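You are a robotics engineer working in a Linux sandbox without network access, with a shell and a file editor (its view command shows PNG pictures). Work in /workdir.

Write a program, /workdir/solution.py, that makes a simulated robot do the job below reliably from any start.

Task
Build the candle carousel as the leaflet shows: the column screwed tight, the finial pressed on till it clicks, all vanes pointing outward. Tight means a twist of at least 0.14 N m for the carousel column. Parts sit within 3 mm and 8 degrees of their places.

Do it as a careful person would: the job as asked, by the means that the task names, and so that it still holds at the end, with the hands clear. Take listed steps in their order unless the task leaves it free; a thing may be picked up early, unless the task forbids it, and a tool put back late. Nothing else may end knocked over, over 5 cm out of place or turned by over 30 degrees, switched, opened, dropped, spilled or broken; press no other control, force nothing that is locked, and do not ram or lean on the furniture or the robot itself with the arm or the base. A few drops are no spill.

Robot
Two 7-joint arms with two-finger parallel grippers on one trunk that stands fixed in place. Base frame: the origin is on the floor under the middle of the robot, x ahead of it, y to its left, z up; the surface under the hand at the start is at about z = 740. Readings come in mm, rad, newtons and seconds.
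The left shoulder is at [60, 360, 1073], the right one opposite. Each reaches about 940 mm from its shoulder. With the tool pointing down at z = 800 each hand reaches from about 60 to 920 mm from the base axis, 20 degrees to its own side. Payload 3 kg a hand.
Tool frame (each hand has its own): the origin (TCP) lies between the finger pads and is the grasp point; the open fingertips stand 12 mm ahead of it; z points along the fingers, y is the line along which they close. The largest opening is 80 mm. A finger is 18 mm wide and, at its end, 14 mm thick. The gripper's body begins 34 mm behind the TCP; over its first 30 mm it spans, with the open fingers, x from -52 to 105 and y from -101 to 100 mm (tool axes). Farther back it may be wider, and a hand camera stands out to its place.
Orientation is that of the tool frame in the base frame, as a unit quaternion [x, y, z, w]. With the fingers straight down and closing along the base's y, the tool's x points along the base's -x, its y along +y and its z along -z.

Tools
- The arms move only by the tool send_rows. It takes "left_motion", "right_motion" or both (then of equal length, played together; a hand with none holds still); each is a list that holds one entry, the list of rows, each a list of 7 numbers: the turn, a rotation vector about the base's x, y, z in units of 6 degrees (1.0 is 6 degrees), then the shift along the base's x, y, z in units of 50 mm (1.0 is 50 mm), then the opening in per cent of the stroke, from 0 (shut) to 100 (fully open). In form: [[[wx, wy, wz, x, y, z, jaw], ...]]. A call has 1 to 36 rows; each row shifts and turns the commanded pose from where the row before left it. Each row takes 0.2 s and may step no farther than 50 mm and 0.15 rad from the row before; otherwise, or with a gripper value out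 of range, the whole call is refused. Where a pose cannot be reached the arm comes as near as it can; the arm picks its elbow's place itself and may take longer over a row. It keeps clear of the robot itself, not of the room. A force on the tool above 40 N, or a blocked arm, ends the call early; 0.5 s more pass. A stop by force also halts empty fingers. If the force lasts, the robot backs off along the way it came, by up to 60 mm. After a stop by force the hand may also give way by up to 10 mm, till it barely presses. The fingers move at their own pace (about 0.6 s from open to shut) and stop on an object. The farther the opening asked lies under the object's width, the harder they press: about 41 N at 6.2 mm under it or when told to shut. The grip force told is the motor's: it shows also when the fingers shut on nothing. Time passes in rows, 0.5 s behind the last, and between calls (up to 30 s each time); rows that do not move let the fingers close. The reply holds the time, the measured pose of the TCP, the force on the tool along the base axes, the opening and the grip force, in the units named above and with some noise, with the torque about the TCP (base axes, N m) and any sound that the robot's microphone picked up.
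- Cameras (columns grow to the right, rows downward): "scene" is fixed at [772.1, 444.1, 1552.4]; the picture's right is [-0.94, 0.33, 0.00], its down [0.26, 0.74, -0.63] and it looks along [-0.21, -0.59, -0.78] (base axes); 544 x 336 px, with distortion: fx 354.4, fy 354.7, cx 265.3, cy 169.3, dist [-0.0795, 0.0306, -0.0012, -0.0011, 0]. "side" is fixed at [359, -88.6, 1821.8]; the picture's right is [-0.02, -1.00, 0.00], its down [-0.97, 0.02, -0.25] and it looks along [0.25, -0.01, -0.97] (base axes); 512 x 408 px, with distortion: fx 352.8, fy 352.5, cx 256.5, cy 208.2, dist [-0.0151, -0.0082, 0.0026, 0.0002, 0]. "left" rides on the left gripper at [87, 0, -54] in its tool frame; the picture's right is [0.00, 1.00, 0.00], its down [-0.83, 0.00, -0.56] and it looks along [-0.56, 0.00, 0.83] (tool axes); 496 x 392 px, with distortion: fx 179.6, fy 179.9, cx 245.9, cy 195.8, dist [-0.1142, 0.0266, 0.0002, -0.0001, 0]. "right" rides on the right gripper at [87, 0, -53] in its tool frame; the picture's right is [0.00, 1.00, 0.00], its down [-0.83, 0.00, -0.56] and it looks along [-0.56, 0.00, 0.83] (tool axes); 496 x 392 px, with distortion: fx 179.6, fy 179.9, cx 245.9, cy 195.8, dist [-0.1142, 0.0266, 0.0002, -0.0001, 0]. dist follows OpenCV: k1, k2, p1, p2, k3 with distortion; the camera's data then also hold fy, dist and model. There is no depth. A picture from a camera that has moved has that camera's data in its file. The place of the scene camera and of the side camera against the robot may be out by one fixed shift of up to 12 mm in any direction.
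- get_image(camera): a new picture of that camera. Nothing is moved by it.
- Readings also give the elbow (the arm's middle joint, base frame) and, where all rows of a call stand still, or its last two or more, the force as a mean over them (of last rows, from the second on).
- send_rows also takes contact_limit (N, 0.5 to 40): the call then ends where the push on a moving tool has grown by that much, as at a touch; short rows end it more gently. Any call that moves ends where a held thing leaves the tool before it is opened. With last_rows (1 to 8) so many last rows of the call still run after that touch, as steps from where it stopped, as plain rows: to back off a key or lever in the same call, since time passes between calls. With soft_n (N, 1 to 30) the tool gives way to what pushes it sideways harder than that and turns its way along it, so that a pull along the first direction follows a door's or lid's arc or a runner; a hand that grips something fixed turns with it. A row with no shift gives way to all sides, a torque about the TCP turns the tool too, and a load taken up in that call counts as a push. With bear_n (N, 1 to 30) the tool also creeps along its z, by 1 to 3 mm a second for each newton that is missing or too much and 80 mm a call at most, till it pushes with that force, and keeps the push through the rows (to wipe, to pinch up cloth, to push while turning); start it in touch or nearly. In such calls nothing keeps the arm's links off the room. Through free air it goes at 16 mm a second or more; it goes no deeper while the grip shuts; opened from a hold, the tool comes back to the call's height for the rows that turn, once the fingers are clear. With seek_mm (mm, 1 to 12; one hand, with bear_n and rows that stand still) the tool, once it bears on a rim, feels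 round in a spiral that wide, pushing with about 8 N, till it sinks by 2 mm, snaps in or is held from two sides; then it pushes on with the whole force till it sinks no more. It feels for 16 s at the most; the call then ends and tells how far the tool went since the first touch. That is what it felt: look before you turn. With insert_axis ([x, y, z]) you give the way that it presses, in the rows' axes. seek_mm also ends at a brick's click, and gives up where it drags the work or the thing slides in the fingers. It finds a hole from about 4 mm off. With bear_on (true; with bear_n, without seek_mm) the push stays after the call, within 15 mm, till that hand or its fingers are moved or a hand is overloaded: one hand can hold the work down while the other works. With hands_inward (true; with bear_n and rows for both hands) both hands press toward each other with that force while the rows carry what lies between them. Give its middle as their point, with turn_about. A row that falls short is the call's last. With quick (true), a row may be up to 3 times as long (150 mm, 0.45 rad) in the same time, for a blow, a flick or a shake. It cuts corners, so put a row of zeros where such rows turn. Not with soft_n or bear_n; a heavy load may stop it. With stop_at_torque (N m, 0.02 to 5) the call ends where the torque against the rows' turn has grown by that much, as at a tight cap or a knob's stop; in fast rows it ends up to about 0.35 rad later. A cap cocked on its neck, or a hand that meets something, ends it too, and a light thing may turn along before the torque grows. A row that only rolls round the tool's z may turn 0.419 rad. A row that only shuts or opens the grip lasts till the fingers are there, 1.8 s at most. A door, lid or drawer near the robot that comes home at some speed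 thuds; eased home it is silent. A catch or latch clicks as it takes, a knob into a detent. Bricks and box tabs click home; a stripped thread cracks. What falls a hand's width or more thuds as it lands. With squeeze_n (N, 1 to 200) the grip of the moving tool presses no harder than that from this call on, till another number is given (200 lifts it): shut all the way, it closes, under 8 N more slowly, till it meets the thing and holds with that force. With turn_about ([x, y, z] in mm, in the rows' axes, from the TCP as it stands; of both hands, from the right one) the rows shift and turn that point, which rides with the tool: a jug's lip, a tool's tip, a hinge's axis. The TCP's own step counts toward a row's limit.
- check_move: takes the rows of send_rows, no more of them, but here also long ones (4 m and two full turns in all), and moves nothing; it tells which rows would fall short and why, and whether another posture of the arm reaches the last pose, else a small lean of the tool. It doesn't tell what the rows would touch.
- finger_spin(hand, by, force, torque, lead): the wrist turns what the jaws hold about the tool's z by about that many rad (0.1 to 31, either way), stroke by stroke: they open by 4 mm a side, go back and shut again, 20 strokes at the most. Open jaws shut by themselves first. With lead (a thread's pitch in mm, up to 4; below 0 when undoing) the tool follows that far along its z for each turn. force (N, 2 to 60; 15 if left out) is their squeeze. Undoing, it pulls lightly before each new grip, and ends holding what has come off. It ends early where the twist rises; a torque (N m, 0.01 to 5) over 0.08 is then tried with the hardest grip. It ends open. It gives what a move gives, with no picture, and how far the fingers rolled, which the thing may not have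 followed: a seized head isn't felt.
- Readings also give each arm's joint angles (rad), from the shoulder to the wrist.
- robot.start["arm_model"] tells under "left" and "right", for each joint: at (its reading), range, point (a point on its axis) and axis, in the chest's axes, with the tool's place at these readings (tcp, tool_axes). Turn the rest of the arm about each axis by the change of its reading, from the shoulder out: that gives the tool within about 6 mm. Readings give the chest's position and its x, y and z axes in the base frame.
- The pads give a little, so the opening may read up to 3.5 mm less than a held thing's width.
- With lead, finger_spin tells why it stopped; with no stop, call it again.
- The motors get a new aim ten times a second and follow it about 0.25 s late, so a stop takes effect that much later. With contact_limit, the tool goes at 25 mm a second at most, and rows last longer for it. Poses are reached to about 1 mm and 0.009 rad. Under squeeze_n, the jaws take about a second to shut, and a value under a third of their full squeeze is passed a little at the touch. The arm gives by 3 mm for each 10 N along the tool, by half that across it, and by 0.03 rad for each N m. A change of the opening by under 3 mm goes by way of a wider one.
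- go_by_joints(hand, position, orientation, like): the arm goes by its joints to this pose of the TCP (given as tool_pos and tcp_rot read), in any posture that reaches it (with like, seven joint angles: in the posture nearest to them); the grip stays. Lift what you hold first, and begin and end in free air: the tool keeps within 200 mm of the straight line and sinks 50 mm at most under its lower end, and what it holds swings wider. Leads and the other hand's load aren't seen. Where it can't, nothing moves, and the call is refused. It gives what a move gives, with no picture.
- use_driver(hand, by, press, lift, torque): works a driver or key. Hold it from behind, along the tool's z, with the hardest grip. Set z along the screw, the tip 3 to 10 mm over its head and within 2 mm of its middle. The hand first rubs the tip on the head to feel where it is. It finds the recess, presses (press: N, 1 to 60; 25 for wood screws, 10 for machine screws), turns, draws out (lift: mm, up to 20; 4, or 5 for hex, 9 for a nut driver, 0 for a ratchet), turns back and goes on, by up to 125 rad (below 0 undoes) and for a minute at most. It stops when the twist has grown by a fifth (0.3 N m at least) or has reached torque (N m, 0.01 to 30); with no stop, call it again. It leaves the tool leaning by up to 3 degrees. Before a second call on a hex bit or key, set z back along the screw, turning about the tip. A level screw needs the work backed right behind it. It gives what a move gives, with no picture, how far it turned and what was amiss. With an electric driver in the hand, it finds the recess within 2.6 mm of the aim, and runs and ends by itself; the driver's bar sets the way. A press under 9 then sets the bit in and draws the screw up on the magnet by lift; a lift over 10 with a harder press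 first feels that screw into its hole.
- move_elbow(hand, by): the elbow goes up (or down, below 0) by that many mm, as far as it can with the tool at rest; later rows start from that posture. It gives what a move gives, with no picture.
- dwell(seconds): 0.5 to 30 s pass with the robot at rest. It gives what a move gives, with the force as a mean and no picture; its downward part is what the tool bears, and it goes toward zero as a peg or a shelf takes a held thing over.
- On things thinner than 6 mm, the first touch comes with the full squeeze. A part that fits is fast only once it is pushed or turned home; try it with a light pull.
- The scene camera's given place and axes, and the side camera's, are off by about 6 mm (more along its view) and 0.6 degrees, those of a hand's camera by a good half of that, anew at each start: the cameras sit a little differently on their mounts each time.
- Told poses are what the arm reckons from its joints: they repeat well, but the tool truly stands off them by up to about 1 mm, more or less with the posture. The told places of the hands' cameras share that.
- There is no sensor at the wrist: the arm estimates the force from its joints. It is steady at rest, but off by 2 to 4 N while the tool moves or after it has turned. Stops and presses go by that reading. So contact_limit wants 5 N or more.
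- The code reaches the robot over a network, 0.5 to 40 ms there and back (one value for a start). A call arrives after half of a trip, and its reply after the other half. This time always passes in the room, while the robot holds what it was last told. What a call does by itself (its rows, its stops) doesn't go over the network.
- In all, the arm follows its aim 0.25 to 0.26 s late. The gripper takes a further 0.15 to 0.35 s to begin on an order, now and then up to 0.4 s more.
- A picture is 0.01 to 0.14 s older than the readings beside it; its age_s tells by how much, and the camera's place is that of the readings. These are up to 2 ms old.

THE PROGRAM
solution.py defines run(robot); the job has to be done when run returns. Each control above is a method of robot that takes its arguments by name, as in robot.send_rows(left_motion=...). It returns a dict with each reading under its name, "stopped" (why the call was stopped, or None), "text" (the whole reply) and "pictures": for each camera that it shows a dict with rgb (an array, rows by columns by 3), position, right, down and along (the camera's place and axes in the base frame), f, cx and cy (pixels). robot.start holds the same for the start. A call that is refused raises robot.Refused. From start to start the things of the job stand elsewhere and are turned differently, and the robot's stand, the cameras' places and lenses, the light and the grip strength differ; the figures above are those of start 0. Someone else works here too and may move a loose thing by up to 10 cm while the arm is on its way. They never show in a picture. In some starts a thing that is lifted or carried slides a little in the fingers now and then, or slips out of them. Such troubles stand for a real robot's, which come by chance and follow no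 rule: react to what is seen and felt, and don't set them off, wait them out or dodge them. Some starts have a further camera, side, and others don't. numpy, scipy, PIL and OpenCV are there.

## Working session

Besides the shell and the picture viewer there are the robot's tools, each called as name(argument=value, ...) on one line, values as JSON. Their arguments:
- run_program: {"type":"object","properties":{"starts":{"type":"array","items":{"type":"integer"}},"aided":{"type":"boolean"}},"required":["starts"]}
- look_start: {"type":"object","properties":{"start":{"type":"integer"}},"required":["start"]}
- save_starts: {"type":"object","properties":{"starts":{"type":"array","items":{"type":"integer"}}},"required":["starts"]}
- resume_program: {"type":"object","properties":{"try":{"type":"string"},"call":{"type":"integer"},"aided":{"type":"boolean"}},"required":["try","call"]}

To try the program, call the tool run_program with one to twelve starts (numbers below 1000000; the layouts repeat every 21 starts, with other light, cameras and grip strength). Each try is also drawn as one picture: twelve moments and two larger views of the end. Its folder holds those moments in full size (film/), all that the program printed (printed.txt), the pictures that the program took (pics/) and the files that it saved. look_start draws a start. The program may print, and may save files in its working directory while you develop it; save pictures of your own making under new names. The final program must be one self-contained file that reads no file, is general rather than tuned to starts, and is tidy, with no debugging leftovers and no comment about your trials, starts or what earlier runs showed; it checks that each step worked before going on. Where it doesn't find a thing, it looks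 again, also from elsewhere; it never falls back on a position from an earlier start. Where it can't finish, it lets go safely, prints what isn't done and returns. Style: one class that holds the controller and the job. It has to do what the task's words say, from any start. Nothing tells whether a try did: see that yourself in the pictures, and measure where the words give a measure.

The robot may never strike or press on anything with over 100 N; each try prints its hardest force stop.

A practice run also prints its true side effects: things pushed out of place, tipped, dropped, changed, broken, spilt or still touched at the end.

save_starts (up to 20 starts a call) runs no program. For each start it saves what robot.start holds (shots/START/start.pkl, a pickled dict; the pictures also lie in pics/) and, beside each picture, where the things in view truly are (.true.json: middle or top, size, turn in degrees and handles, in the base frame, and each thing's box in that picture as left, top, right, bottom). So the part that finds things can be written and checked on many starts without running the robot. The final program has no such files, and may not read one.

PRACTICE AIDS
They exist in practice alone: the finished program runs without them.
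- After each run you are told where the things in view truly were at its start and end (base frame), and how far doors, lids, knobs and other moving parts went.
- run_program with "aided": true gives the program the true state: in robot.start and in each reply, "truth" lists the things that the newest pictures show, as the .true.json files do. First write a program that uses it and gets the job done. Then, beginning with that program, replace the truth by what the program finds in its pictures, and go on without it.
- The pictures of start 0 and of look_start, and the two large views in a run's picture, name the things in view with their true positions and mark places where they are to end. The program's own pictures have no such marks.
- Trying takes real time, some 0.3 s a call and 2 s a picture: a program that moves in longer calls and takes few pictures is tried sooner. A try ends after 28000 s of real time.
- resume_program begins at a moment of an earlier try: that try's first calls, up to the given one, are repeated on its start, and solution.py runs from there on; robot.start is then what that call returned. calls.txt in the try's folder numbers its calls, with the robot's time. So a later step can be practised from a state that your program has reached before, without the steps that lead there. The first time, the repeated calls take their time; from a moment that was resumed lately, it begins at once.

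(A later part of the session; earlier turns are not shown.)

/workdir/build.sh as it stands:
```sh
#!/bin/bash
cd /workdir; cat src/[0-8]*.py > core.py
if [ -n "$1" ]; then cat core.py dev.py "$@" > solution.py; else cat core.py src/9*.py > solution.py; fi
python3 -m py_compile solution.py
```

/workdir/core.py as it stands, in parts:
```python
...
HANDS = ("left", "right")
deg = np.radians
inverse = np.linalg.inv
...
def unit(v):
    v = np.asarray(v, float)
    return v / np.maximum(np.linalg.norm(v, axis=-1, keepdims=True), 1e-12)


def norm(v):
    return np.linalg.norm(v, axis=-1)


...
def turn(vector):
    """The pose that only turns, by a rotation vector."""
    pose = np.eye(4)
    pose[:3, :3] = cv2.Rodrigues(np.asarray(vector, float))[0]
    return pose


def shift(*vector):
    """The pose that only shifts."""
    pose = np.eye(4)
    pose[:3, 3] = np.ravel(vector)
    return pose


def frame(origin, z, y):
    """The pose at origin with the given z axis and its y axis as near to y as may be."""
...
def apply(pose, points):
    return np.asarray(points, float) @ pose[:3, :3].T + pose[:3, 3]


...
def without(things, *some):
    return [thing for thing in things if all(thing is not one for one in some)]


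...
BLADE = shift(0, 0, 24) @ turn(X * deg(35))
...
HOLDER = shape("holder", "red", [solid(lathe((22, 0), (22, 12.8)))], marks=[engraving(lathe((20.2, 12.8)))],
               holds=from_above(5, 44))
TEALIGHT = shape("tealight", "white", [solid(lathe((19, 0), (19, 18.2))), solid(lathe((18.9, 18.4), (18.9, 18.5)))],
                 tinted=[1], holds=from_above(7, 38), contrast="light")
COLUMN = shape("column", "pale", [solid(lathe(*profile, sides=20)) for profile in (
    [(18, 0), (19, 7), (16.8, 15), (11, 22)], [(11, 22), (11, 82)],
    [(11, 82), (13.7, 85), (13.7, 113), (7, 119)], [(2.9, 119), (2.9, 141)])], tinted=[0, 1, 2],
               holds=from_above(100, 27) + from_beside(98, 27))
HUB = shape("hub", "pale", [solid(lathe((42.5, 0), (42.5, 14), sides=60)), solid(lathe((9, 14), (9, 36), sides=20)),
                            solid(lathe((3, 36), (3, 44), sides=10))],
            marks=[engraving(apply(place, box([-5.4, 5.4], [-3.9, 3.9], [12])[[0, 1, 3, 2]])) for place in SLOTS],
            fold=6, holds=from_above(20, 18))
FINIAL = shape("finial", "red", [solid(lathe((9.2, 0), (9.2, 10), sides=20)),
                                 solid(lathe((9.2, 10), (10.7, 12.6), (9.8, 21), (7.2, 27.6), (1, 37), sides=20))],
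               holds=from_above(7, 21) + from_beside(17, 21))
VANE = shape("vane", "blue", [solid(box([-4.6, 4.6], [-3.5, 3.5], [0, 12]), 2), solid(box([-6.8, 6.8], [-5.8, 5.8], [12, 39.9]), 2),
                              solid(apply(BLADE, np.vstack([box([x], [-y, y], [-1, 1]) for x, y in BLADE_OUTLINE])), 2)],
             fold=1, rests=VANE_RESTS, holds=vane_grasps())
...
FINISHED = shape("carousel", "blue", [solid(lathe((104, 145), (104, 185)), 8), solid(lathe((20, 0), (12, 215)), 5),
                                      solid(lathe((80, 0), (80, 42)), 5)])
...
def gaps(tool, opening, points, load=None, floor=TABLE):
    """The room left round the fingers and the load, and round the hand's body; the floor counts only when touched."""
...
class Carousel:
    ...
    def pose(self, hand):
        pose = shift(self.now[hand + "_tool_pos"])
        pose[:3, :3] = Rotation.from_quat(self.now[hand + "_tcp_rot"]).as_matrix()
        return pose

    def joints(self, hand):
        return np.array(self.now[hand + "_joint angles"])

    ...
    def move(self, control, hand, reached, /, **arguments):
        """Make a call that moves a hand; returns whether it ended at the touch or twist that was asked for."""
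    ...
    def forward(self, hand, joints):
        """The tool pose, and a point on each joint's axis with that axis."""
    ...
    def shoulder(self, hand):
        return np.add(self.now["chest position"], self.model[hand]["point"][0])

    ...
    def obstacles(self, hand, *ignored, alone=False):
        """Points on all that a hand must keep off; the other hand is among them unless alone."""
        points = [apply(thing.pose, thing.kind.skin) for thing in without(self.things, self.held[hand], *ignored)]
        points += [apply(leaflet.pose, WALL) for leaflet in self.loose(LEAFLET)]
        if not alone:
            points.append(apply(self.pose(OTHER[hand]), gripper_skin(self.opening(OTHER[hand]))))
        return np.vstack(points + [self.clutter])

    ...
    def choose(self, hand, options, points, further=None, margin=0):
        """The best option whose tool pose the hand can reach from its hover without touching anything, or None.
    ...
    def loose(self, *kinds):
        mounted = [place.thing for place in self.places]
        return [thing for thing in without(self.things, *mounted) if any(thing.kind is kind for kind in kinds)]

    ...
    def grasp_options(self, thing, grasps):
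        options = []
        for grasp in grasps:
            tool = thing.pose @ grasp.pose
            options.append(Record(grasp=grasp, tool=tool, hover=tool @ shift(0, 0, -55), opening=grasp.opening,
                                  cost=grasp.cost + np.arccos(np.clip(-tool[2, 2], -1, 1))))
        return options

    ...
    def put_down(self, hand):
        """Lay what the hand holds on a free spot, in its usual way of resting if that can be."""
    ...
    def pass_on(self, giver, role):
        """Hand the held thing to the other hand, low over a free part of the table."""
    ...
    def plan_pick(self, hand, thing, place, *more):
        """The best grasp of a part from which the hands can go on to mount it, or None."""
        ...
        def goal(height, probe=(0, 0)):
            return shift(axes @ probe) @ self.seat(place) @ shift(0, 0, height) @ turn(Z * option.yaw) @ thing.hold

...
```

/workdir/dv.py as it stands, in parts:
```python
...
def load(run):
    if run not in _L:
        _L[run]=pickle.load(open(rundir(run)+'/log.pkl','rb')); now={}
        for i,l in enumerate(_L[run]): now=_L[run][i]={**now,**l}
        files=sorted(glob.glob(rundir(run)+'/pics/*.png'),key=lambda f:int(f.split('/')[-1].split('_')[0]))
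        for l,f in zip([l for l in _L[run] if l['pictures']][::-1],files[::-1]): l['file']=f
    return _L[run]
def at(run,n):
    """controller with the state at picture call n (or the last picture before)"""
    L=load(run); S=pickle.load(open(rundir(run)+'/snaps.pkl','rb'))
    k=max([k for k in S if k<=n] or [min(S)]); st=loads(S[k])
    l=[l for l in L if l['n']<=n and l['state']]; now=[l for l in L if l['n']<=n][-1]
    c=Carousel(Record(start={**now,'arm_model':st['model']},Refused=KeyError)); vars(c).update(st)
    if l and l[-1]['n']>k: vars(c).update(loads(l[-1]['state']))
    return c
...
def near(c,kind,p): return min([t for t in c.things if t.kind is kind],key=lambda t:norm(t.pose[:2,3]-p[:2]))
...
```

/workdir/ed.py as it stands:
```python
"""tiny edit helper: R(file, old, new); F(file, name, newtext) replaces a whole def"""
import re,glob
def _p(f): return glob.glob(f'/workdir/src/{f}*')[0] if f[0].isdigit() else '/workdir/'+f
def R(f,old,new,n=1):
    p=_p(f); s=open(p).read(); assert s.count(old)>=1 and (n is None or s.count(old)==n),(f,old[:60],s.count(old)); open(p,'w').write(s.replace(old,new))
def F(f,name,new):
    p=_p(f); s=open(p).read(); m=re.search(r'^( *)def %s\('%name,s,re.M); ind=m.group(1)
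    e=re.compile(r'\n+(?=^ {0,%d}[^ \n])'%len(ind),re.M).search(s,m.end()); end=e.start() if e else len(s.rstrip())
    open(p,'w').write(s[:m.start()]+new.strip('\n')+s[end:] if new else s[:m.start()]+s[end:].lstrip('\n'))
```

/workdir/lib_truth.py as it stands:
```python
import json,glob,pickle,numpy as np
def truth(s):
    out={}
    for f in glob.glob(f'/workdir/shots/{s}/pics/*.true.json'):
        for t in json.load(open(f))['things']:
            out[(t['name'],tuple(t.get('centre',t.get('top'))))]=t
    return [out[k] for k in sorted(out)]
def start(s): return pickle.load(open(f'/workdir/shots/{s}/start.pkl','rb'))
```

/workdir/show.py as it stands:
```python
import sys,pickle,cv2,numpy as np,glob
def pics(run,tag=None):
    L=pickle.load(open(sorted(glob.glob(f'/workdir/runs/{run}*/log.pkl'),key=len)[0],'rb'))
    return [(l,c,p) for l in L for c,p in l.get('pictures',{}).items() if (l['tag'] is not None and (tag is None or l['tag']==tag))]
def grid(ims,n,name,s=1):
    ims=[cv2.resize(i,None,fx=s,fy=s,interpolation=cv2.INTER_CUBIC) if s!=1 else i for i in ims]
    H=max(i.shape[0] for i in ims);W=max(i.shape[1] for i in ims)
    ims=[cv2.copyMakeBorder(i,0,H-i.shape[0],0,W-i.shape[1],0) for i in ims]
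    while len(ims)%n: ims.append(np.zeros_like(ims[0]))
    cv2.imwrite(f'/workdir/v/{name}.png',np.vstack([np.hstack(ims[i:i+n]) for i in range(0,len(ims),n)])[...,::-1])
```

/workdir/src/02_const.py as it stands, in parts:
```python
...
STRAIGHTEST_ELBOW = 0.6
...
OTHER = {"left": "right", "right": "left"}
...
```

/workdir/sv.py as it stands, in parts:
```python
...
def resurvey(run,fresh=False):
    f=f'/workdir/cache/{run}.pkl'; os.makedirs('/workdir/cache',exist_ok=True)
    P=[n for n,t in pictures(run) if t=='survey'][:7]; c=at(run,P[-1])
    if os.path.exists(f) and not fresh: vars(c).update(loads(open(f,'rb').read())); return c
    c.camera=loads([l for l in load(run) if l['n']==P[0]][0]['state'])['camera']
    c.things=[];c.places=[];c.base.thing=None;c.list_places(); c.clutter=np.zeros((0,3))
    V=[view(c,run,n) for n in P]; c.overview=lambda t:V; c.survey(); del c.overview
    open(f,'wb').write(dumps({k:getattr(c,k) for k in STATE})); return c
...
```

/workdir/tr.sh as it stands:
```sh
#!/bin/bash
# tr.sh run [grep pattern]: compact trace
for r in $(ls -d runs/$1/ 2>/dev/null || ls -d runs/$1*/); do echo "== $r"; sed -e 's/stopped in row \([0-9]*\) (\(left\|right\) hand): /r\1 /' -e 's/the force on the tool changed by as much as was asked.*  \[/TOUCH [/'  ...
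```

```bash
cd /workdir && for s in 7 8 11; do ./tr.sh 021_start$s | grep -B3 "no clear way" | awk '!seen[$0]++' | cut -c1-130; done; cat > a.py <<'E'
from dv import *
from collections import defaultdict
for s in (0,1,2,4,5,6,7,8,11,12,13,15):
    L=load(f'021_start{s}')
    for h in HANDS:
        J=np.array([l[h+'_joint angles'] for l in L]); 
        print(s,h[0],'min',J.min(0).round(1),'max',J.max(0).round(1), 'n|q5|>1.7',[L[i]['n'] for i in np.flatnonzero(np.diff((np.abs(J[:,4])>1.7)*1)>0)])
E
python3 a.py
```

```text
 653 834 locate vane 3 0.88/0.91 moved [-0.8 2.6 0.2] err [-0.1 0.3 -1. ] tilt 90/90
 657 838 locate vane 4 0.89/0.92 moved [-0.2 -0.1 0.1] err [-0.1 0.1 -0.1] tilt 90/90
 660 843 pass_on left top
 662 849 SETBACK the left hand has no clear way
--
 693 897 locate vane 3 0.94/0.90 moved [-0.8 1.5 0.4] err [-0.1 -0.2 0.2] tilt 90/90
 697 902 locate vane 4 0.93/0.95 moved [-0.4 0.1 0.1] err [-0.1 -0.3 0.1] tilt 90/90
 700 906 pass_on left top
 702 911 SETBACK the left hand has no clear way
 737 970 locate vane 3 0.91/0.86 moved [-1.6 1.7 0.3] err [-0.4 0.4 -0.3] tilt 90/90
 741 974 locate vane 4 0.91/0.91 moved [0.2 -0.3 -0.6] err [-0.4 0. -0.9] tilt 90/90
 744 979 pass_on left top
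 746 984 SETBACK the left hand has no clear way
 857 1142 locate vane 3 0.91/0.89 moved [-1.5 1.5 -0.2] err [-0.4 -0.5 -0.9] tilt 90/90
 861 1146 locate vane 4 0.92/0.96 moved [-0.4 -0.2 -0.1] err [-0.5 -0.7 -1.2] tilt 90/90
 864 1151 pass_on left top
 866 1156 SETBACK the left hand has no clear way
 897 1203 locate vane 3 0.93/0.90 moved [-0.6 1.4 0.1] err [0.1 -0.2 -0.2] tilt 90/90
 901 1208 locate vane 4 0.91/0.86 moved [-0.1 -0.2 0.2] err [0.1 -0.3 -0.1] tilt 90/90
 904 1212 pass_on left top
 906 1218 SETBACK the left hand has no clear way
1005 1363 locate vane 3 0.93/0.91 moved [-0.7 1.3 0.7] err [0.7 0.2 0.2] tilt 90/90
1009 1368 locate vane 4 0.89/0.80 moved [-0.3 -0.2 0.1] err [0.5 0.1 0.1] tilt 90/90
1012 1372 pass_on left top
1014 1378 SETBACK the left hand has no clear way
1045 1425 locate vane 3 0.93/0.89 moved [-0.3 1.5 0.9] err [0.8 -0.2 0.6] tilt 89/89
1049 1430 locate vane 4 0.92/0.90 moved [-0.2 -0.1 -0.1] err [-0.2 -0.2 0.4] tilt 90/89
1052 1434 pass_on left top
1054 1439 SETBACK the left hand has no clear way
  34 74 locate vane 1 0.88/0.88 moved [-0.3 -0.4 0.1] err [-1. -1. -0.2] tilt 90/90
  38 78 locate vane 2 0.78/0.68 moved [0.2 -0. -0.2] err [-0.7 -1.1 -0.4] tilt 89/90
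  40 82 put_down right
  44 90 SETBACK the right hand has no clear way
  45 91 put_down right
  45 91 SETBACK the right hand has no clear way
  46 94 put_down right
  46 94 SETBACK the right hand has no clear way
--
 623 815 locate vane 3 0.91/0.88 moved [-0. -0.8 -0.3] err [-0.1 -0.8 0.2] tilt 89/88
 627 820 locate vane 4 0.91/0.90 moved [0.1 0.1 0.2] err [-0. -0.7 0.2] tilt 89/88
 630 824 pass_on left top
 632 830 SETBACK the left hand has no clear way
 662 879 locate vane 3 0.92/0.90 moved [0.4 0.2 0.3] err [0.3 -0.1 -0.4] tilt 90/90
 666 884 locate vane 4 0.92/0.92 moved [-0.1 -0.1 0.1] err [0.2 -0.1 -0.3] tilt 90/90
 669 889 pass_on left top
 671 895 SETBACK the left hand has no clear way
 701 947 locate vane 3 0.92/0.87 moved [0.3 0.3 0.7] err [0.2 0.1 0.1] tilt 90/90
 705 952 locate vane 4 0.92/0.92 moved [-0.1 -0. -0.1] err [0.3 0.1 -0.1] tilt 90/90
 708 956 pass_on left top
 710 962 SETBACK the left hand has no clear way
 419 515 locate vane 1 0.94/0.94 moved [-0.6 0.6 -0.1] err [0.4 0.4 -0.5] tilt 90/90
 423 520 locate vane 2 0.90/0.86 moved [0. -0.2 -0.1] err [0.4 0.2 -0.6] tilt 90/90
 425 523 pass_on right blade
 426 526 SETBACK the right hand has no clear way
0 l min [-0.4 -0.6 -1.7  0.8 -0.2 -0.  -3. ] max [2.3 1.2 0.2 2.8 1.7 1.3 0.9] n|q5|>1.7 [605, 880]
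0 r min [-0.6 -0.4 -0.2  1.  -0.4  0.1 -3.3] max [1.3 1.2 0.6 2.8 2.2 1.5 1.7] n|q5|>1.7 [526, 594, 666, 803, 824, 869, 894]
1 l min [-0.4 -0.6 -0.1  0.9 -0.2  0.7 -0.9] max [1.  1.2 0.1 2.6 0.1 1.3 1.1] n|q5|>1.7 []
1 r min [-0.6 -0.4 -0.2  0.8 -0.5  0.4 -3.1] max [0.8 1.2 0.6 2.6 0.3 1.5 1.6] n|q5|>1.7 []
2 l min [-0.4 -0.6 -0.1  0.8 -0.3  0.4 -3. ] max [0.9 1.3 0.3 2.7 2.  1.3 0.7] n|q5|>1.7 [551, 611, 688, 754, 821]
2 r min [-0.6 -0.4 -0.2  0.7 -0.5 -0.1 -3.5] max [0.9 1.4 0.6 2.9 1.9 1.5 1.6] n|q5|>1.7 [541, 560, 566, 608, 629, 633, 678, 697, 703, 744, 765, 769, 811, 832, 836]
4 l min [-0.4 -0.6 -0.1  1.9 -0.2  0.7 -3.1] max [0.5 0.3 0.1 2.6 0.1 1.3 1.7] n|q5|>1.7 []
4 r min [-0.6 -0.4 -0.1  0.8 -0.2 -0.1 -1.7] max [0.6 1.3 0.3 2.7 0.2 1.5 1.6] n|q5|>1.7 []
5 l min [-0.6 -0.6 -0.1  0.7 -0.2  0.2 -1.9] max [0.8 1.3 1.2 2.8 1.8 1.3 1.1] n|q5|>1.7 [685, 753, 885]
5 r min [-1.  -0.4 -0.6  0.8 -0.6 -0.2 -3.5] max [0.8 1.1 1.  2.8 1.9 1.5 1.5] n|q5|>1.7 [564, 569, 630, 635, 675, 694, 700, 743, 762, 768, 875, 894, 900]
6 l min [-0.4 -0.6 -0.1  0.7 -0.2  0.4 -2.9] max [0.9 1.2 0.2 2.9 1.8 1.3 0.7] n|q5|>1.7 [657, 890, 989]
6 r min [-0.6 -0.4 -0.2  0.8 -0.4  0.1 -3.1] max [1.1 1.3 0.6 2.7 2.  1.5 1.6] n|q5|>1.7 [646, 665, 671, 788, 809, 814, 874, 973]
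7 l min [-0.4 -0.6 -0.1  0.9 -0.2  0.5 -3. ] max [0.8 1.2 0.2 2.8 2.  1.3 1.9] n|q5|>1.7 [585, 666, 750, 782, 869, 909, 938]
7 r min [-0.6 -0.5 -0.3  0.8 -2.1  0.1 -3.2] max [1.  1.3 0.6 2.9 2.  1.5 1.5] n|q5|>1.7 [19, 494, 499, 575, 594, 600, 772, 798, 848, 928, 1097]
8 l min [-0.4 -0.6 -0.1  0.9 -0.2  0.3 -2.9] max [0.9 1.3 0.2 2.8 2.  1.3 2. ] n|q5|>1.7 [623, 634, 663, 673, 742]
8 r min [-0.6 -0.4 -0.2  0.6 -0.7  0.1 -3.5] max [0.9 1.4 0.6 2.8 1.9 1.5 2. ] n|q5|>1.7 [614, 653, 692, 751, 757]
11 l min [-1.3 -0.7 -0.1  1.  -0.2  0.4 -1.9] max [1.  1.1 1.8 2.8 1.9 1.3 0.9] n|q5|>1.7 [459, 527, 596, 664, 736, 851]
11 r min [-0.6 -0.5 -0.6  1.2 -0.3  0.  -3.3] max [1.1 1.1 0.6 2.9 2.  1.5 2. ] n|q5|>1.7 [449, 468, 474, 517, 538, 541, 586, 607, 654, 675, 680, 726, 749, 754, 841, 862, 865]
12 l min [-1.1 -0.6 -0.4  1.3 -0.3  0.4 -3.4] max [0.5 0.8 0.9 2.6 0.4 1.3 1.8] n|q5|>1.7 []
12 r min [-0.6 -0.4 -0.   1.  -0.2  0.3 -1.7] max [0.6 1.  0.3 2.5 0.2 1.5 1.4] n|q5|>1.7 []
13 l min [-0.4 -0.6 -0.   0.8 -0.2  0.4 -3. ] max [1.1 1.3 0.2 2.6 0.2 1.3 1.1] n|q5|>1.7 []
13 r min [-0.6 -0.4 -0.3  1.2 -0.3  0.2 -3. ] max [1.  1.  0.6 2.6 0.3 1.5 1.6] n|q5|>1.7 []
15 l min [-0.4 -0.6 -0.   1.2 -0.2  0.4 -0.9] max [1.  1.  0.1 2.6 0.1 1.3 0.8] n|q5|>1.7 []
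15 r min [-2.7 -0.4 -0.4  0.9 -0.4 -0.6 -3.1] max [1.2 1.2 2.5 2.7 2.9 1.5 1.6] n|q5|>1.7 [371]
```

```bash
cd /workdir && cat > a.py <<'E'
from dv import *
for run,a,b in (('021_start7',659,666),('021_start8',629,634),('021_start8',40,50),('021_start11',424,430),('021_start7',592,597)):
  print(run)
  for l in load(run)[a-1:b]:
    h=l['args'].get('hand') or l['args'].get('camera') or ('left' if 'left_motion' in l['args'] else 'right')
    print(l['n'],l['control'][:5],h[0],np.round(l[h+'_tool_pos']),np.round(l[h+'_joint angles'],2),'other',np.round(l[OTHER[h]+'_tool_pos']))
E
python3 a.py; grep -n -i "no way\|refus" -r runs/020*/printed.txt runs/020*/trace.txt | cut -c1-400 | head -5
```

```text
021_start7
659 send_ r [452.   9. 822.] [ 0.56  0.4   0.14  2.3   1.65  0.48 -2.43] other [448.  54. 860.]
660 send_ r [452. -41. 879.] [ 0.51  0.18  0.1   2.45  1.48  0.56 -2.3 ] other [448.  54. 859.]
661 go_by l [447.  54. 905.] [0.49 0.09 0.09 2.5  1.4  0.59 1.52] other [452. -41. 879.]
662 go_by l [ 448.   55. 1014.] [ 0.47 -0.18  0.08  2.52  1.1   0.7   1.89] other [452. -41. 879.]
663 send_ l [ 447.   54. 1030.] [ 0.46 -0.21  0.09  2.52  1.07  0.72  1.93] other [452. -41. 879.]
664 go_by r [452. -86. 932.] [ 0.46 -0.01  0.04  2.55  1.29  0.64 -2.17] other [ 447.   54. 1030.]
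665 go_by r [ 400. -581. 1081.] [-0.55 -0.44 -0.02  2.5  -0.01  1.09 -0.57] other [ 447.   54. 1030.]
666 go_by l [447.  47. 818.] [0.48 0.34 0.12 2.4  1.65 0.55 1.23] other [ 400. -580. 1080.]
021_start8
629 send_ r [382. -22. 823.] [ 0.69  0.26  0.06  2.51  1.86  0.52 -2.6 ] other [377.  25. 852.]
630 send_ r [382. -71. 880.] [ 0.63  0.02  0.02  2.67  1.63  0.56 -2.42] other [377.  26. 852.]
631 go_by l [378.  26. 905.] [0.69 0.   0.04 2.62 1.72 0.56 1.39] other [382. -71. 880.]
632 go_by l [ 378.   25. 1015.] [ 0.66 -0.3   0.06  2.66  1.32  0.61  1.86] other [382. -71. 880.]
633 send_ l [ 378.   25. 1030.] [ 0.65 -0.33  0.07  2.66  1.27  0.62  1.92] other [382. -71. 880.]
634 go_by r [ 400. -580. 1080.] [-0.57 -0.44 -0.    2.5  -0.    1.09 -0.57] other [ 378.   26. 1030.]
021_start8
40 send_ r [ 891. -485.  783.] [-0.19  1.26 -0.01  0.89  0.68  0.72  1.82] other [ 400.  500. 1080.]
41 go_by r [ 891. -486.  873.] [-0.18  1.06 -0.04  1.03  0.66  0.78  1.86] other [ 400.  500. 1080.]
42 go_by r [ 892. -485.  905.] [-0.18  1.01 -0.05  1.04  0.65  0.82  1.89] other [ 400.  500. 1080.]
43 go_by r [ 892. -485.  995.] [-0.17  0.9  -0.08  1.01  0.61  0.94  1.97] other [ 400.  500. 1080.]
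44 go_by r [ 862. -509. 1055.] [-0.2   0.74 -0.09  1.13  0.61  1.    1.95] other [ 400.  500. 1080.]
45 send_ r [ 862. -508. 1070.] [-0.2   0.74 -0.1   1.11  0.6   1.02  1.96] other [ 400.  500. 1080.]
46 send_ r [ 862. -508. 1084.] [-0.2   0.73 -0.1   1.08  0.59  1.05  1.98] other [ 400.  500. 1080.]
47 send_ r [ 862. -508. 1100.] [-0.2   0.73 -0.11  1.05  0.59  1.08  2.  ] other [ 400.  500. 1080.]
48 go_by r [765. -92. 960.] [0.23 0.6  0.07 1.63 1.   0.66 1.53] other [ 400.  500. 1080.]
49 go_by r [420.  72. 815.] [0.7  0.47 0.22 2.22 1.43 0.24 1.07] other [ 400.  500. 1080.]
50 go_by r [420.  73. 785.] [0.68 0.55 0.24 2.17 1.52 0.22 0.95] other [ 400.  500. 1080.]
021_start11
424 send_ r [ 411. -282.  754.] [ 0.44  0.35 -0.07  2.75  0.65  0.04  1.57] other [ 400.  500. 1080.]
425 send_ r [ 410. -282.  779.] [ 0.58  0.26 -0.23  2.79  0.55  0.12  1.66] other [ 400.  500. 1080.]
426 go_by r [ 410. -282.  815.] [ 0.79  0.11 -0.5   2.84  0.26  0.21  1.87] other [ 400.  500. 1080.]
427 send_ r [ 410. -282.  829.] [ 0.82  0.04 -0.58  2.85  0.09  0.25  2.  ] other [ 400.  500. 1080.]
428 go_by r [354.  25. 815.] [ 0.94  0.32 -0.02  2.44  0.02  0.38  1.43] other [ 400.  500. 1080.]
429 go_by r [354.  25. 781.] [ 0.94  0.41 -0.02  2.42  0.02  0.3   1.42] other [ 400.  500. 1080.]
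430 send_ r [354.  25. 754.] [ 0.94  0.49 -0.02  2.4   0.03  0.25  1.42] other [ 400.  500. 1080.]
021_start7
592 go_by l [380.  45. 855.] [ 0.65  0.14  0.04  2.6   1.82  0.59 -0.4 ] other [382. -51. 879.]
593 get_i l [380.  45. 855.] [ 0.65  0.14  0.04  2.6   1.82  0.59 -0.4 ] other [382. -51. 879.]
594 send_ r [382. -51. 879.] [ 0.68  0.05  0.02  2.63  1.66  0.53 -2.4 ] other [380.  45. 855.]
595 go_by r [380. -44. 865.] [ 0.67  0.11  0.02  2.61  1.78  0.59 -2.54] other [380.  45. 855.]
596 get_i r [380. -44. 865.] [ 0.67  0.11  0.02  2.61  1.78  0.59 -2.54] other [380.  45. 855.]
597 send_ r [344. -52. 870.] [ 0.69  0.02  0.05  2.71  1.86  0.57 -2.58] other [380.  45. 854.]
runs/020_start3/printed.txt:5:Setback: go_by_joints was refused: it found no way there; nothing moved.
runs/020_start3/printed.txt:6:Setback: go_by_joints was refused: it found no way there; nothing moved.
runs/020_start3/trace.txt:420: 883 1096   SETBACK go_by_joints was refused: it found no way there; nothing moved
runs/020_start3/trace.txt:431: 906 1140   SETBACK go_by_joints was refused: it found no way there; nothing moved
```

```bash
cd /workdir && cat > a.py <<'E'
from dv import *
for run,n,pic,h,fn in (('021_start7',660,657,'left',lambda c:c.pass_on('left','top')),('021_start8',630,627,'left',lambda c:c.pass_on('left','top')),('021_start8',40,38,'right',lambda c:c.put_down('right')),('021_start11',425,423,'right',lambda c:c.pass_on('right','blade')),('021_start7',588,586,'left',lambda c:c.pass_on('left','top'))):
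    c=at(run,n); p=at(run,pic).pose(h); t=near(c,VANE,p[:3,3]); t.hold=inverse(t.pose)@p; c.held={h:t,OTHER[h]:None}
    c.aim={k:c.pose(k) for k in HANDS}; t.pose=c.pose(h)@inverse(t.hold); t.grasp=Record(width=2)
    print(run,n,c.joints(h))
    def sw(hd,g,j): print('   swing',g[:3,3],j); return len(calls.append(1) or calls)<3
    calls=[]; c.swing=sw; c.check_hold=lambda h:1/0
    try: fn(c)
    except Exception as e: print(repr(e))
E
python3 a.py
```

```text
021_start7 660 [0.49 0.22 0.09 2.46 1.53 0.57 1.37]
   swing [387.45 114.95 852.62] [ 0.3   0.2   0.05  2.55  1.18  1.01 -2.95]
ZeroDivisionError('division by zero')
021_start8 630 [0.69 0.17 0.03 2.57 1.87 0.59 1.19]
   swing [387.57  24.76 852.78] [ 0.57  0.28 -0.02  2.44  1.33  0.95 -2.87]
ZeroDivisionError('division by zero')
021_start8 40 [-0.19  1.26 -0.01  0.89  0.68  0.72  1.82]
   swing [ 891.2 -485.3  815. ] [-0.19  1.18 -0.02  0.96  0.67  0.73  1.83]
   swing [443.43 142.46 815.  ] [ 1.09  0.59 -0.19  2.02 -1.13  0.32 -1.28]
   swing [443.43 142.46 785.82] [ 1.11  0.67 -0.22  1.98 -1.18  0.29 -1.21]
   swing [ 891.2 -485.3  905. ] [-0.18  1.01 -0.05  1.04  0.65  0.82  1.89]
   swing [ 891.2 -485.3 1002.6] [-0.17  0.9  -0.08  1.    0.61  0.95  1.98]
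RuntimeError('the right hand has no clear way')
021_start11 425 [ 0.58  0.26 -0.23  2.79  0.55  0.12  1.66]
   swing [ 410.2 -281.7  815. ] [ 0.81  0.11 -0.52  2.84  0.27  0.21  1.87]
   swing [381.84 -10.93 821.91] [ 0.75  0.28  0.02  2.48  1.88  0.52 -2.59]
ZeroDivisionError('division by zero')
021_start7 588 [ 0.7   0.12  0.02  2.6   1.76  0.54 -1.9 ]
   swing [380.01  46.44 856.03] [ 0.66  0.13  0.02  2.61  1.81  0.6  -0.4 ]
ZeroDivisionError('division by zero')
```

```bash
cd /workdir
cat > e.py <<'E'
from ed import *
F('10','swing','''
    def swing(self, hand, goal, joints):
        """Go by the joints, in halves where the way is long, bent or refused; False if even a short way is refused."""
        line = np.linspace(self.aim[hand][:3, 3], goal[:3, 3], 30)
        postures = np.linspace(self.joints(hand), joints, 9)
        poses = [self.forward(hand, posture)[0] for posture in postures]
        sweep = np.abs(postures[-1] - postures[0]).max()
        if sweep < 2.8 and all(norm(line - pose[:3, 3]).min() < 150 and pose[2, 3] > line[:, 2].min() - 35 for pose in poses):
            try:
                self.move("go_by_joints", hand, goal, position=goal[:3, 3].tolist(), like=joints.tolist(),
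                          orientation=Rotation.from_matrix(goal[:3, :3]).as_quat().tolist(), hand=hand)
                return True
            except self.robot.Refused:
                if sweep < 0.3:
                    return False
        return self.swing(hand, poses[4], postures[4]) and self.swing(hand, goal, joints)
''')
R('10','''        low[3] = STRAIGHTEST_ELBOW - 0.25
''','''        low[3], low[5] = STRAIGHTEST_ELBOW - 0.25, 0.0
''')
R('30','''            fingers, body = np.min([gaps(pose''','''            if min(gaps(option.tool, option.opening, points)) < 0:
                continue
            fingers, body = np.min([gaps(pose''')
F('06','grasps','''
def grasps(role, tip, approach, closing, width, play=8, spins=1, sides=(1,), leans=(0,), cost=0.0):
    """Ways to hold a thing, as tool poses in its frame, with the fingertips as deep as tip."""
    return [Record(role=role, width=width, opening=width + 2 * play, family=(role, cost, side, lean, *approach),
                   cost=cost + abs(lean) / 15,
                   pose=turn(Z * spin * 2 * np.pi / spins) @ frame(tip, approach, side * np.array(closing))
                   @ shift(10 * np.sin(deg(lean)), 0, -9 * abs(np.sin(deg(lean)))) @ turn(Y * deg(lean)) @ shift(0, 0, -12))
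            for spin, side, lean in itertools.product(range(spins), sides, leans)]
''')
F('06','vane_grasps','''
def vane_grasps():
    """By the post's top, by the blade's tip, and by the post's two ends where the vane lies on its side."""
    found = grasps("top", 26.5 * Z, -Z, Y, 12, play=7, leans=(0, 10, 20, 30, -10, -20, -30))
    found += grasps("blade", apply(BLADE, 44 * X), -X, BLADE[:3, 2], 2, play=8, sides=(1, -1))
    for rest, (depth, shallow), (play, narrow) in itertools.product(VANE_RESTS[:2], [(4, 0), (2, 1)], [(7, 0), (3, 1)]):
        found += grasps("ends", 20 * Z - depth * rest[2, :3], -rest[2, :3], Z, 40, play, sides=(1, -1),
                        leans=(0, -10, 10, -15, 15, -20, 20, -26, 26, -32, 32, -45, 45), cost=shallow + narrow)
    return found


def pinches(pose, random, count=6000):
    """Chance grasps of a vane at a pose, good enough to lift it out of a tight place."""
    found, down = [], -pose[2, :3]
    for pinch in random.integers(len(PINCHES), size=count):
        point, line, limit, cost = PINCHES[pinch]
        miss, lean, play = limit * random.random(), random.uniform(-55, 55), random.uniform(2.5, 7)
        closing = apply(turn(unit(np.cross(line, random.normal(size=3))) * deg(miss)), line * random.choice([-1, 1]))
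        tool = frame(point, down - closing * (down @ closing), closing) @ turn(Y * deg(lean))
        tool = tool @ shift(random.uniform(-4, 4), 0, random.uniform(-10, -3))
        skin = apply(inverse(tool), VANE.skin)
        between = skin[(np.abs(skin[:, 0]) < 11) & (skin[:, 2] < 14), 1]
        if np.ptp(between) + 2 * play < 80:
            found.append(Record(role="pinch", width=np.ptp(between), opening=np.ptp(between) + 2 * play,
                                pose=tool @ shift(0, (between.min() + between.max()) / 2, 0),
                                cost=cost + miss / 10 + abs(lean) / 20 + (7 - play) / 3))
    return found
''')
R('06','''VANE_RESTS = [''','''# Where a vane can be pinched: a point, the closing line, by how many degrees that may be missed, and a cost.
PINCHES = [(20 * Z, Z, 22, 0), (39 * Z, X, 35, 0), (4 * Z, X, 35, 0.3), (34 * Z, Y, 25, 0), (24 * Z + 30 * X, X, 8, 0.5),
           (24 * Z + 25 * X, Z, 25, 1), (24 * Z + 52 * X, Z, 25, 2), (24 * Z + 52 * X, BLADE[:3, 2], 25, 0.5)]
VANE_RESTS = [''')
R('60',''' if grasp.role in roles and grasp.square
                  and (thing.kind is not COLUMN or grasp.cost == 0)]''',''' if grasp.role in roles and (thing.kind is not COLUMN or grasp.cost == 0)]''')
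E
python3 e.py; ./build.sh; cat > g.py <<'E'
from sv import *
for run in sys.argv[1:]:
    c=resurvey(run); fin=apply(c.base.thing.pose,FINISHED.skin); print(run,'base',c.base.thing.pose[:2,3].round())
    c.things=without(c.things,*c.loose(COLUMN,HUB,FINIAL,HOLDER,TEALIGHT))
    for t in c.loose(VANE):
        t0=time.time(); p=c.plan_pick('right',t,None,fin)
        if not p:
            G=pinches(t.pose,c.random); t1=time.time()
            o=c.choose('right',c.grasp_options(t,G),c.obstacles('right',alone=True))
            print('   ',apply(t.pose,t.kind.middle).round(),'%.2f'%t.score,'T'*t.tumbled,o and (o.grasp.pose[:3,3].round(),o.grasp.pose[:3,1],round(o.grasp.width),round(o.opening),o.tool[:3,2],round(o.total,1),np.round(gaps(o.tool,o.opening,c.obstacles('right',alone=True)))),'%.1fs %.1fs'%(t1-t0,time.time()-t1))
E
(python3 g.py 021_start{0,1,2,4,5,6} > o1.txt &  python3 g.py 021_start{7,8,11,12,13,15} > o2.txt; wait); cat o1.txt o2.txt | sed 's/np.float64//g;s/array//g'
```

```text
021_start0 base [ 586. -151.]
    [686.  -1. 751.] 0.91  (([-3., -8., 20.]), ([-0.05,  0.  , -1.  ]), 40, 49, ([ 0.05, -0.01, -1.  ]), (1.1), ([ 4., 18.])) 1.7s 0.4s
    [ 714. -210.  751.] 0.93  (([-0., -9.,  1.]), ([ 0.99,  0.13, -0.05]), 13, 27, ([-0.04,  0.01, -1.  ]), (2.2), ([5., 4.])) 1.6s 0.6s
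    [ 643. -346.  765.] 0.88  (([-1.,  0., 41.]), ([-0.02, -1.  ,  0.  ]), 12, 23, ([ 0.  ,  0.04, -1.  ]), (0.8), ([ 5., 32.])) 1.5s 0.3s
021_start1 base [ 637. -150.]
    [ 771. -256.  751.] 0.87  (([23., 10., 26.]), ([ 0.06, -0.02,  1.  ]), 11, 20, ([ 0.  , -0.01, -1.  ]), (2.2), ([ 4., 19.])) 1.4s 0.7s
    [ 774. -191.  751.] 0.92  (([25., -9., 22.]), ([ 0.02, -0.01,  1.  ]), 10, 23, ([ 0.05,  0.06, -1.  ]), (2.1), ([4., 6.])) 1.6s 0.6s
    [ 612. -429.  751.] 0.88  (([25., -6., 24.]), ([ 0.02, -0.01,  1.  ]), 13, 27, ([-0.01,  0.02, -1.  ]), (1.4), ([ 6., 18.])) 1.4s 0.4s
021_start2 base [ 653. -206.]
    [ 481. -266.  751.] 0.91  (([ 2., -9., 20.]), ([ 0.,  0., -1.]), 40, 51, ([ 0.06,  0.04, -1.  ]), (2.4), ([ 6., 17.])) 1.9s 0.6s
021_start4 base [ 686. -201.]
    [ 827. -336.  751.] 0.74  (([57., -7., 23.]), ([-0.41, -0.09,  0.91]), 16, 29, ([ 0.02,  0.03, -1.  ]), (5.8), ([4., 3.])) 1.4s 6.0s
    [ 927. -472.  751.] 0.83  None 1.1s 5.0s
021_start5 base [ 639. -268.]
    [ 776. -335.  751.] 0.85  (([ 0., -8., 38.]), ([0.99, 0.1 , 0.13]), 16, 24, ([-0.05,  0.05, -1.  ]), (2.9), ([ 3., 19.])) 1.4s 1.1s
    [ 874. -586.  751.] 0.75  (([58., -7., 21.]), ([-0.15,  0.16, -0.98]), 13, 25, ([ 0.28,  0.  , -0.96]), (5.8), ([4., 7.])) 1.0s 3.3s
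021_start6 base [ 575. -138.]
    [767. -69. 751.] 0.85  (([-0., -9.,  5.]), ([-0.99, -0.07,  0.11]), 15, 22, ([-0.06, -0.06, -1.  ]), (2.4), ([ 3., 21.])) 1.2s 0.6s
    [ 780. -431.  756.] 0.84 T (([-1., -5., 41.]), ([ 1.  , -0.03,  0.05]), 14, 27, ([-0.06,  0.03, -1.  ]), (0.8), ([ 4., 31.])) 1.2s 0.3s
021_start7 base [ 632. -201.]
    [ 738. -385.  748.] 0.76 T (([ 0., -8., 44.]), ([1.  , 0.04, 0.02]), 14, 23, ([ 0.21, -0.03, -0.98]), (3.1), ([ 1., 11.])) 1.6s 1.1s
021_start8 base [774. -53.]
    [ 653. -167.  751.] 0.80  (([ 0., -9., 20.]), ([-0.,  0., -1.]), 40, 54, ([ 0.01,  0.11, -0.99]), (0.8), ([ 7., 14.])) 1.5s 0.4s
    [ 924. -498.  751.] 0.77  None 1.2s 4.3s
    [ 813. -476.  757.] 0.94 T (([-0., -4., 44.]), ([-1.  ,  0.  , -0.03]), 14, 26, ([ 0.06,  0.02, -1.  ]), (0.6), ([ 5., 33.])) 1.2s 0.3s
021_start11 base [ 594. -189.]
    [ 753. -242.  751.] 0.79  (([ -1., -10.,   1.]), ([-0.99, -0.1 ,  0.11]), 13, 26, ([-0.  , -0.02, -1.  ]), (1.6), ([ 5., 13.])) 1.5s 0.5s
    [ 747. -329.  757.] 0.90 T (([-0., -4., 44.]), ([1.  , 0.01, 0.03]), 14, 28, ([-0.12,  0.02, -0.99]), (1.6), ([4., 6.])) 1.4s 0.3s
021_start12 base [ 652. -124.]
    [ 814. -135.  751.] 0.78  (([ 52., -10.,  20.]), ([ 0.01,  0.01, -1.  ]), 12, 25, ([ 0.11,  0.11, -0.99]), (4.4), ([3., 0.])) 1.2s 2.3s
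    [ 919. -495.  751.] 0.75  None 0.9s 3.3s
021_start13 base [ 575. -146.]
    [ 761. -302.  751.] 0.79  None 1.4s 12.3s
    [ 604. -270.  751.] 0.82  (([ -0., -10.,   1.]), ([-1.  , -0.  ,  0.02]), 9, 19, ([ 0.11, -0.07, -0.99]), (2.8), ([ 2., 15.])) 1.9s 1.0s
    [ 819. -474.  751.] 0.85  (([26., -8.,  4.]), ([-1.  , -0.05, -0.02]), 65, 74, ([ 0.11,  0.07, -0.99]), (1.3), ([ 4., 18.])) 1.2s 0.4s
021_start15 base [ 607. -179.]
    [ 600. -530.  751.] 0.85  (([-1., -8., 20.]), ([-0.03, -0.  ,  1.  ]), 40, 53, ([-0.  ,  0.03, -1.  ]), (1.9), ([ 0., 17.])) 1.4s 0.5s
```

```bash
cd /workdir && cat > a.py <<'E'
from sv import *
from scipy.optimize import minimize
cases={4:(927,-472),12:(919,-495),13:(761,-302),8:(924,-498)}
for s in map(int,sys.argv[1:]):
    c=resurvey(f'021_start{s}'); t=near(c,VANE,np.array(cases[s])); c.things=without(c.things,t,*c.loose(COLUMN,HUB,FINIAL,HOLDER,TEALIGHT))
    pts=c.obstacles('right',alone=True); pts=pts[norm(pts-t.pose[:3,3])<260]; S=c.shoulder('right'); down=-t.pose[2,:3]; rng=np.random.default_rng(0)
    def make(k,side,x):
        point,line,limit,cost=PINCHES[k]; a=unit(np.cross(line,down+.01)); b=np.cross(line,a)
        closing=unit(line+a*np.tan(deg(x[0]))+b*np.tan(deg(x[1])))*side
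        tool=frame(point,down-closing*(down@closing),closing)@turn(Y*deg(x[2]))@shift(np.clip(x[3],-4,4),0,np.clip(x[4],-10,-3))
        skin=apply(inverse(tool),VANE.skin); bt=skin[(np.abs(skin[:,0])<11)&(skin[:,2]<14),1]
        tool=t.pose@tool@shift(0,(bt.min()+bt.max())/2,0); op=np.ptp(bt)+6
        f,b=gaps(tool,op,pts); w=apply(inverse(tool),S)+207*Z; reach=716-np.hypot(w[2],norm(w[:2])-88)
        return min(f+3,b,reach,(limit-np.hypot(x[0],x[1])),82-op+3),f,b,reach,op,tool
    for k in range(len(PINCHES)):
        best=None
        for side in (1,-1):
            X0=[rng.uniform(-1,1,5)*[PINCHES[k][2]*.8,10,50,4,3]+[0,0,0,0,-6] for _ in range(120)]
            X0.sort(key=lambda x:-make(k,side,x)[0])
            for x in X0[:2]:
                v=make(k,side,x)[0]
                for i in range(150):
                    y=x+rng.normal(size=5)*[4,3,4,1.5,1.5]*(1-i/170); w=make(k,side,y)[0]
                    if w>v: x,v=y,w
                if not best or v>best[0]: best=(v,side,x)
        r=make(k,best[1],best[2])
        if r[0]>-2: print(s,k,'slack %.1f f %.1f b %.1f reach %.0f op %.0f'%r[:5],best[1],best[2].round(),r[5][:3,2],len(c.postures('right',r[5])))
E
(python3 a.py 4 12 > o1.txt &  python3 a.py 13 8 > o2.txt; wait); cat o1.txt o2.txt
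```

```text
4 0 slack 1.4 f -1.2 b 1.4 reach 22 op 48 -1 [ 20.   3.  27.   4. -14.] [ 0.45  0.03 -0.89] 1
4 2 slack -0.5 f -3.5 b -0.2 reach 0 op 22 -1 [-16.   8.  -3.  -1. -10.] [ 0.22 -0.1  -0.97] 2
4 5 slack 0.9 f -1.7 b 1.1 reach 19 op 35 -1 [ 22.  10.  41.   2. -10.] [ 0.65  0.12 -0.75] 1
12 2 slack 4.2 f 40.9 b 4.3 reach 11 op 81 1 [ 30.  -8.  35.  10. -13.] [ 0.57 -0.06 -0.82] 1
12 5 slack 0.0 f -1.1 b 0.3 reach 0 op 47 1 [-24.   4.  32.  -0. -10.] [ 0.49  0.22 -0.85] 0
12 6 slack 4.9 f 22.5 b 4.9 reach 5 op 25 1 [-20.   2.  38.   7. -13.] [ 0.53  0.33 -0.78] 1
12 7 slack -1.5 f 34.1 b -1.3 reach -2 op 14 -1 [  7. -15. -11.   1. -12.] [ 0.38  0.04 -0.93] 2
13 1 slack 2.4 f -0.6 b 3.0 reach 106 op 71 1 [ 10.  -8.   1.  -7. -11.] [-0.02 -0.03 -1.  ] 2
13 2 slack -0.6 f -3.6 b -0.6 reach 159 op 83 -1 [ 18.  -7.  31.   0. -13.] [ 0.48  0.18 -0.86] 2
13 4 slack 3.6 f 1.4 b 3.6 reach 106 op 81 1 [ -2.  -4.  -2.   9. -11.] [ 0.03  0.06 -1.  ] 2
8 0 slack 1.2 f -1.8 b 1.2 reach 2 op 47 -1 [  9.   6.  21.   5. -10.] [ 0.33 -0.18 -0.93] 1
8 1 slack 4.2 f 42.6 b 4.2 reach 4 op 72 1 [-30.  -5.  33.   4. -11.] [ 0.55  0.06 -0.83] 1
8 2 slack 7.1 f 21.8 b 7.1 reach 8 op 24 1 [-27.  -7.  18.  -1. -12.] [ 0.3   0.07 -0.95] 1
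8 4 slack -1.6 f -3.3 b -1.4 reach -1 op 82 1 [-9. -2. 37. -0. -9.] [ 0.55  0.24 -0.8 ] 0
8 5 slack 4.7 f 50.6 b 5.1 reach 5 op 21 -1 [ 20.   2.  34.   7. -12.] [ 0.5  -0.27 -0.83] 1
8 6 slack -0.1 f 56.3 b -0.1 reach -0 op 22 -1 [ 24.   1.  50.   3. -12.] [ 0.69 -0.34 -0.64] 1
8 7 slack -1.4 f -2.5 b -1.1 reach -1 op 19 -1 [ 16. -21.  38.  -6. -10.] [ 0.62 -0.16 -0.77] 1
```

```bash
cd /workdir && cat > e.py <<'E'
from ed import *
F('06','pinches','''
def pinches(pose, random, count=4000):
    """Chance grasps of a vane at a pose, good enough to lift it out of a tight place; it may turn as the fingers shut."""
    found, down = [], -pose[2, :3]
    for pinch in random.integers(len(PINCHES), size=count):
        point, line, limit, cost = PINCHES[pinch]
        twist, roll, lean, aside = random.uniform(-1, 1, 4) * [limit, 12, 50, 3]
        depth, play = random.uniform([2.5, 2.5], [6, 7])
        closing = apply(turn(down * deg(twist)), line * random.choice([-1, 1])) + np.tan(deg(roll)) * down
        approach = np.cross(closing, np.cross(down, closing))
        tip = point + depth * down + aside * unit(np.cross(down, closing))
        tool = grasps("pinch", tip, approach, closing, 0, leans=[lean])[0].pose
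        skin = apply(inverse(tool), VANE.skin)
        between = skin[(np.abs(skin[:, 0]) < 11) & (skin[:, 2] < 14), 1]
        if len(between) > 20 and np.ptp(between) < 76:
            found.append(Record(role="pinch", width=np.ptp(between), opening=min(80, np.ptp(between) + 2 * play),
                                pose=tool @ shift(0, (between.min() + between.max()) / 2, 0),
                                cost=cost + (abs(twist) + abs(roll)) / 10 + abs(lean) / 20 + (13 - play - depth) / 4))
    return found
''')
R('06','''PINCHES = [(20 * Z, Z, 22, 0), (39 * Z, X, 35, 0), (4 * Z, X, 35, 0.3), (34 * Z, Y, 25, 0), (24 * Z + 30 * X, X, 8, 0.5),
           (24 * Z + 25 * X, Z, 25, 1), (24 * Z + 52 * X, Z, 25, 2), (24 * Z + 52 * X, BLADE[:3, 2], 25, 0.5)]''',
'''PINCHES = [(20 * Z, Z, 25, 0), (39 * Z, X, 45, 0), (4 * Z, X, 45, 0.3), (33 * Z, Y, 20, 0), (24 * Z + 30 * X, X, 6, 0.8),
           (24 * Z + 28 * X, Z, 50, 1.5), (24 * Z + 52 * X, Z, 50, 2), (24 * Z + 52 * X, BLADE[:3, 2], 20, 0.5)]''')
E
python3 e.py; ./build.sh; cat > a.py <<'E'
from sv import *
cases={0:(657,-488),1:(771,-256),2:(898,-457),4:(927,-472),5:(874,-586),12:(919,-495),13:(761,-302),8:(924,-498)}
for s in map(int,sys.argv[1:]):
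    c=resurvey(f'021_start{s}'); t=near(c,VANE,np.array(cases[s])); pts=c.obstacles('right',alone=True)
    for k in range(4):
        t0=time.time(); G=pinches(t.pose,c.random); t1=time.time()
        o=c.choose('right',c.grasp_options(t,G),pts)
        print(s,o and (o.grasp.pose[:3,3].round(),o.grasp.pose[:3,1],round(o.grasp.width),round(o.opening),o.tool[:3,2],round(o.total,1),np.round(gaps(o.tool,o.opening,pts))),'%.1fs %.1fs'%(t1-t0,time.time()-t1))
E
(python3 a.py 4 12 0 5 > o1.txt &  python3 a.py 13 8 > o2.txt; wait); cat o1.txt o2.txt | sed 's/np.float64//g;s/array//g'
```

```text
4 None 0.9s 3.1s
4 (([ 32., -11.,  18.]), ([ 0.52,  0.08, -0.85]), 20, 34, ([ 0.62,  0.13, -0.78]), (12.9), ([4., 1.])) 0.9s 3.2s
4 (([ 24., -10.,  27.]), ([ 0.59,  0.07, -0.81]), 45, 50, ([ 0.66,  0.17, -0.73]), (15.0), ([1., 1.])) 0.9s 3.1s
4 (([ 28., -10.,  18.]), ([ 0.45,  0.2 , -0.87]), 16, 29, ([ 0.66,  0.19, -0.73]), (13.4), ([4., 3.])) 0.9s 3.2s
12 (([ 54., -10.,  19.]), ([-0.58, -0.01, -0.81]), 26, 37, ([ 0.44,  0.1 , -0.89]), (10.2), ([ 4., 10.])) 0.9s 3.6s
12 (([ 55., -10.,  20.]), ([-0.59,  0.08, -0.8 ]), 24, 34, ([ 0.45,  0.01, -0.9 ]), (10.9), ([4., 4.])) 0.9s 4.0s
12 (([28., -9., 18.]), ([0.9 , 0.07, 0.44]), 74, 80, ([ 0.48, -0.11, -0.87]), (10.2), ([3., 0.])) 0.9s 3.3s
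12 (([48., -9., 20.]), ([-0.7 ,  0.07, -0.72]), 31, 43, ([ 0.43, -0.06, -0.9 ]), (10.4), ([4., 6.])) 0.9s 3.6s
0 (([56., -7., 19.]), ([-0.02, -0.56,  0.83]), 2, 15, ([-0.39, -0.19, -0.9 ]), (2.3), ([ 6., 11.])) 0.9s 0.4s
0 (([59., -6., 20.]), ([ 0.12,  0.52, -0.84]), 5, 16, ([-0.18, -0.33, -0.93]), (3.0), ([ 5., 16.])) 0.9s 0.5s
0 (([55., -5., 21.]), ([ 0.18,  0.51, -0.84]), 7, 19, ([-0.25, -0.15, -0.96]), (2.6), ([ 5., 23.])) 0.9s 0.5s
0 (([55., -6., 20.]), ([-0.02, -0.51,  0.86]), 4, 17, ([-0.3 , -0.26, -0.92]), (1.7), ([ 6., 12.])) 0.9s 0.3s
5 (([ 31., -10.,  25.]), ([0.98, 0.16, 0.08]), 75, 80, ([ 0.35, -0.23, -0.91]), (6.1), ([2., 5.])) 1.2s 3.0s
5 (([ 32., -10.,  25.]), ([0.98, 0.21, 0.05]), 75, 80, ([ 0.36, -0.2 , -0.91]), (6.2), ([3., 8.])) 1.0s 2.9s
5 (([ 32., -11.,  23.]), ([ 0.98,  0.21, -0.04]), 75, 80, ([ 0.27, -0.16, -0.95]), (5.7), ([ 3., 12.])) 1.0s 2.5s
5 (([56., -9., 20.]), ([-0.02,  0.14, -0.99]), 11, 23, ([ 0.21,  0.03, -0.98]), (5.2), ([ 4., 13.])) 1.0s 1.5s
13 (([31., -9., 26.]), ([ 1.  ,  0.08, -0.02]), 75, 80, ([ 0.01,  0.04, -1.  ]), (4.0), ([2., 1.])) 0.9s 1.4s
13 (([31., -8., 26.]), ([ 0.99,  0.16, -0.03]), 75, 80, ([-0.01, -0.04, -1.  ]), (4.6), ([2., 0.])) 1.0s 2.2s
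13 (([31., -7., 27.]), ([ 0.98,  0.2 , -0.03]), 75, 80, ([ 0.01, -0.08, -1.  ]), (5.2), ([3., 2.])) 0.9s 3.3s
13 (([ 31., -11.,  22.]), ([-0.99, -0.12, -0.09]), 76, 80, ([ 0.48,  0.06, -0.88]), (9.6), ([2., 1.])) 0.9s 9.7s
8 (([ -5., -13.,   6.]), ([ 0.79,  0.11, -0.6 ]), 26, 35, ([ 0.4 ,  0.03, -0.91]), (9.8), ([3., 3.])) 0.9s 4.3s
8 (([ -0., -11.,   5.]), ([-1.  , -0.07,  0.06]), 14, 20, ([ 0.35,  0.19, -0.92]), (6.6), ([3., 6.])) 0.9s 1.8s
8 (([  1., -11.,   2.]), ([1.  , 0.07, 0.  ]), 14, 28, ([ 0.43,  0.29, -0.86]), (5.8), ([3., 2.])) 0.9s 1.4s
8 (([ -1., -10.,   2.]), ([-0.99, -0.11,  0.12]), 14, 23, ([ 0.3 ,  0.17, -0.94]), (5.4), ([4., 6.])) 0.9s 0.9s
```

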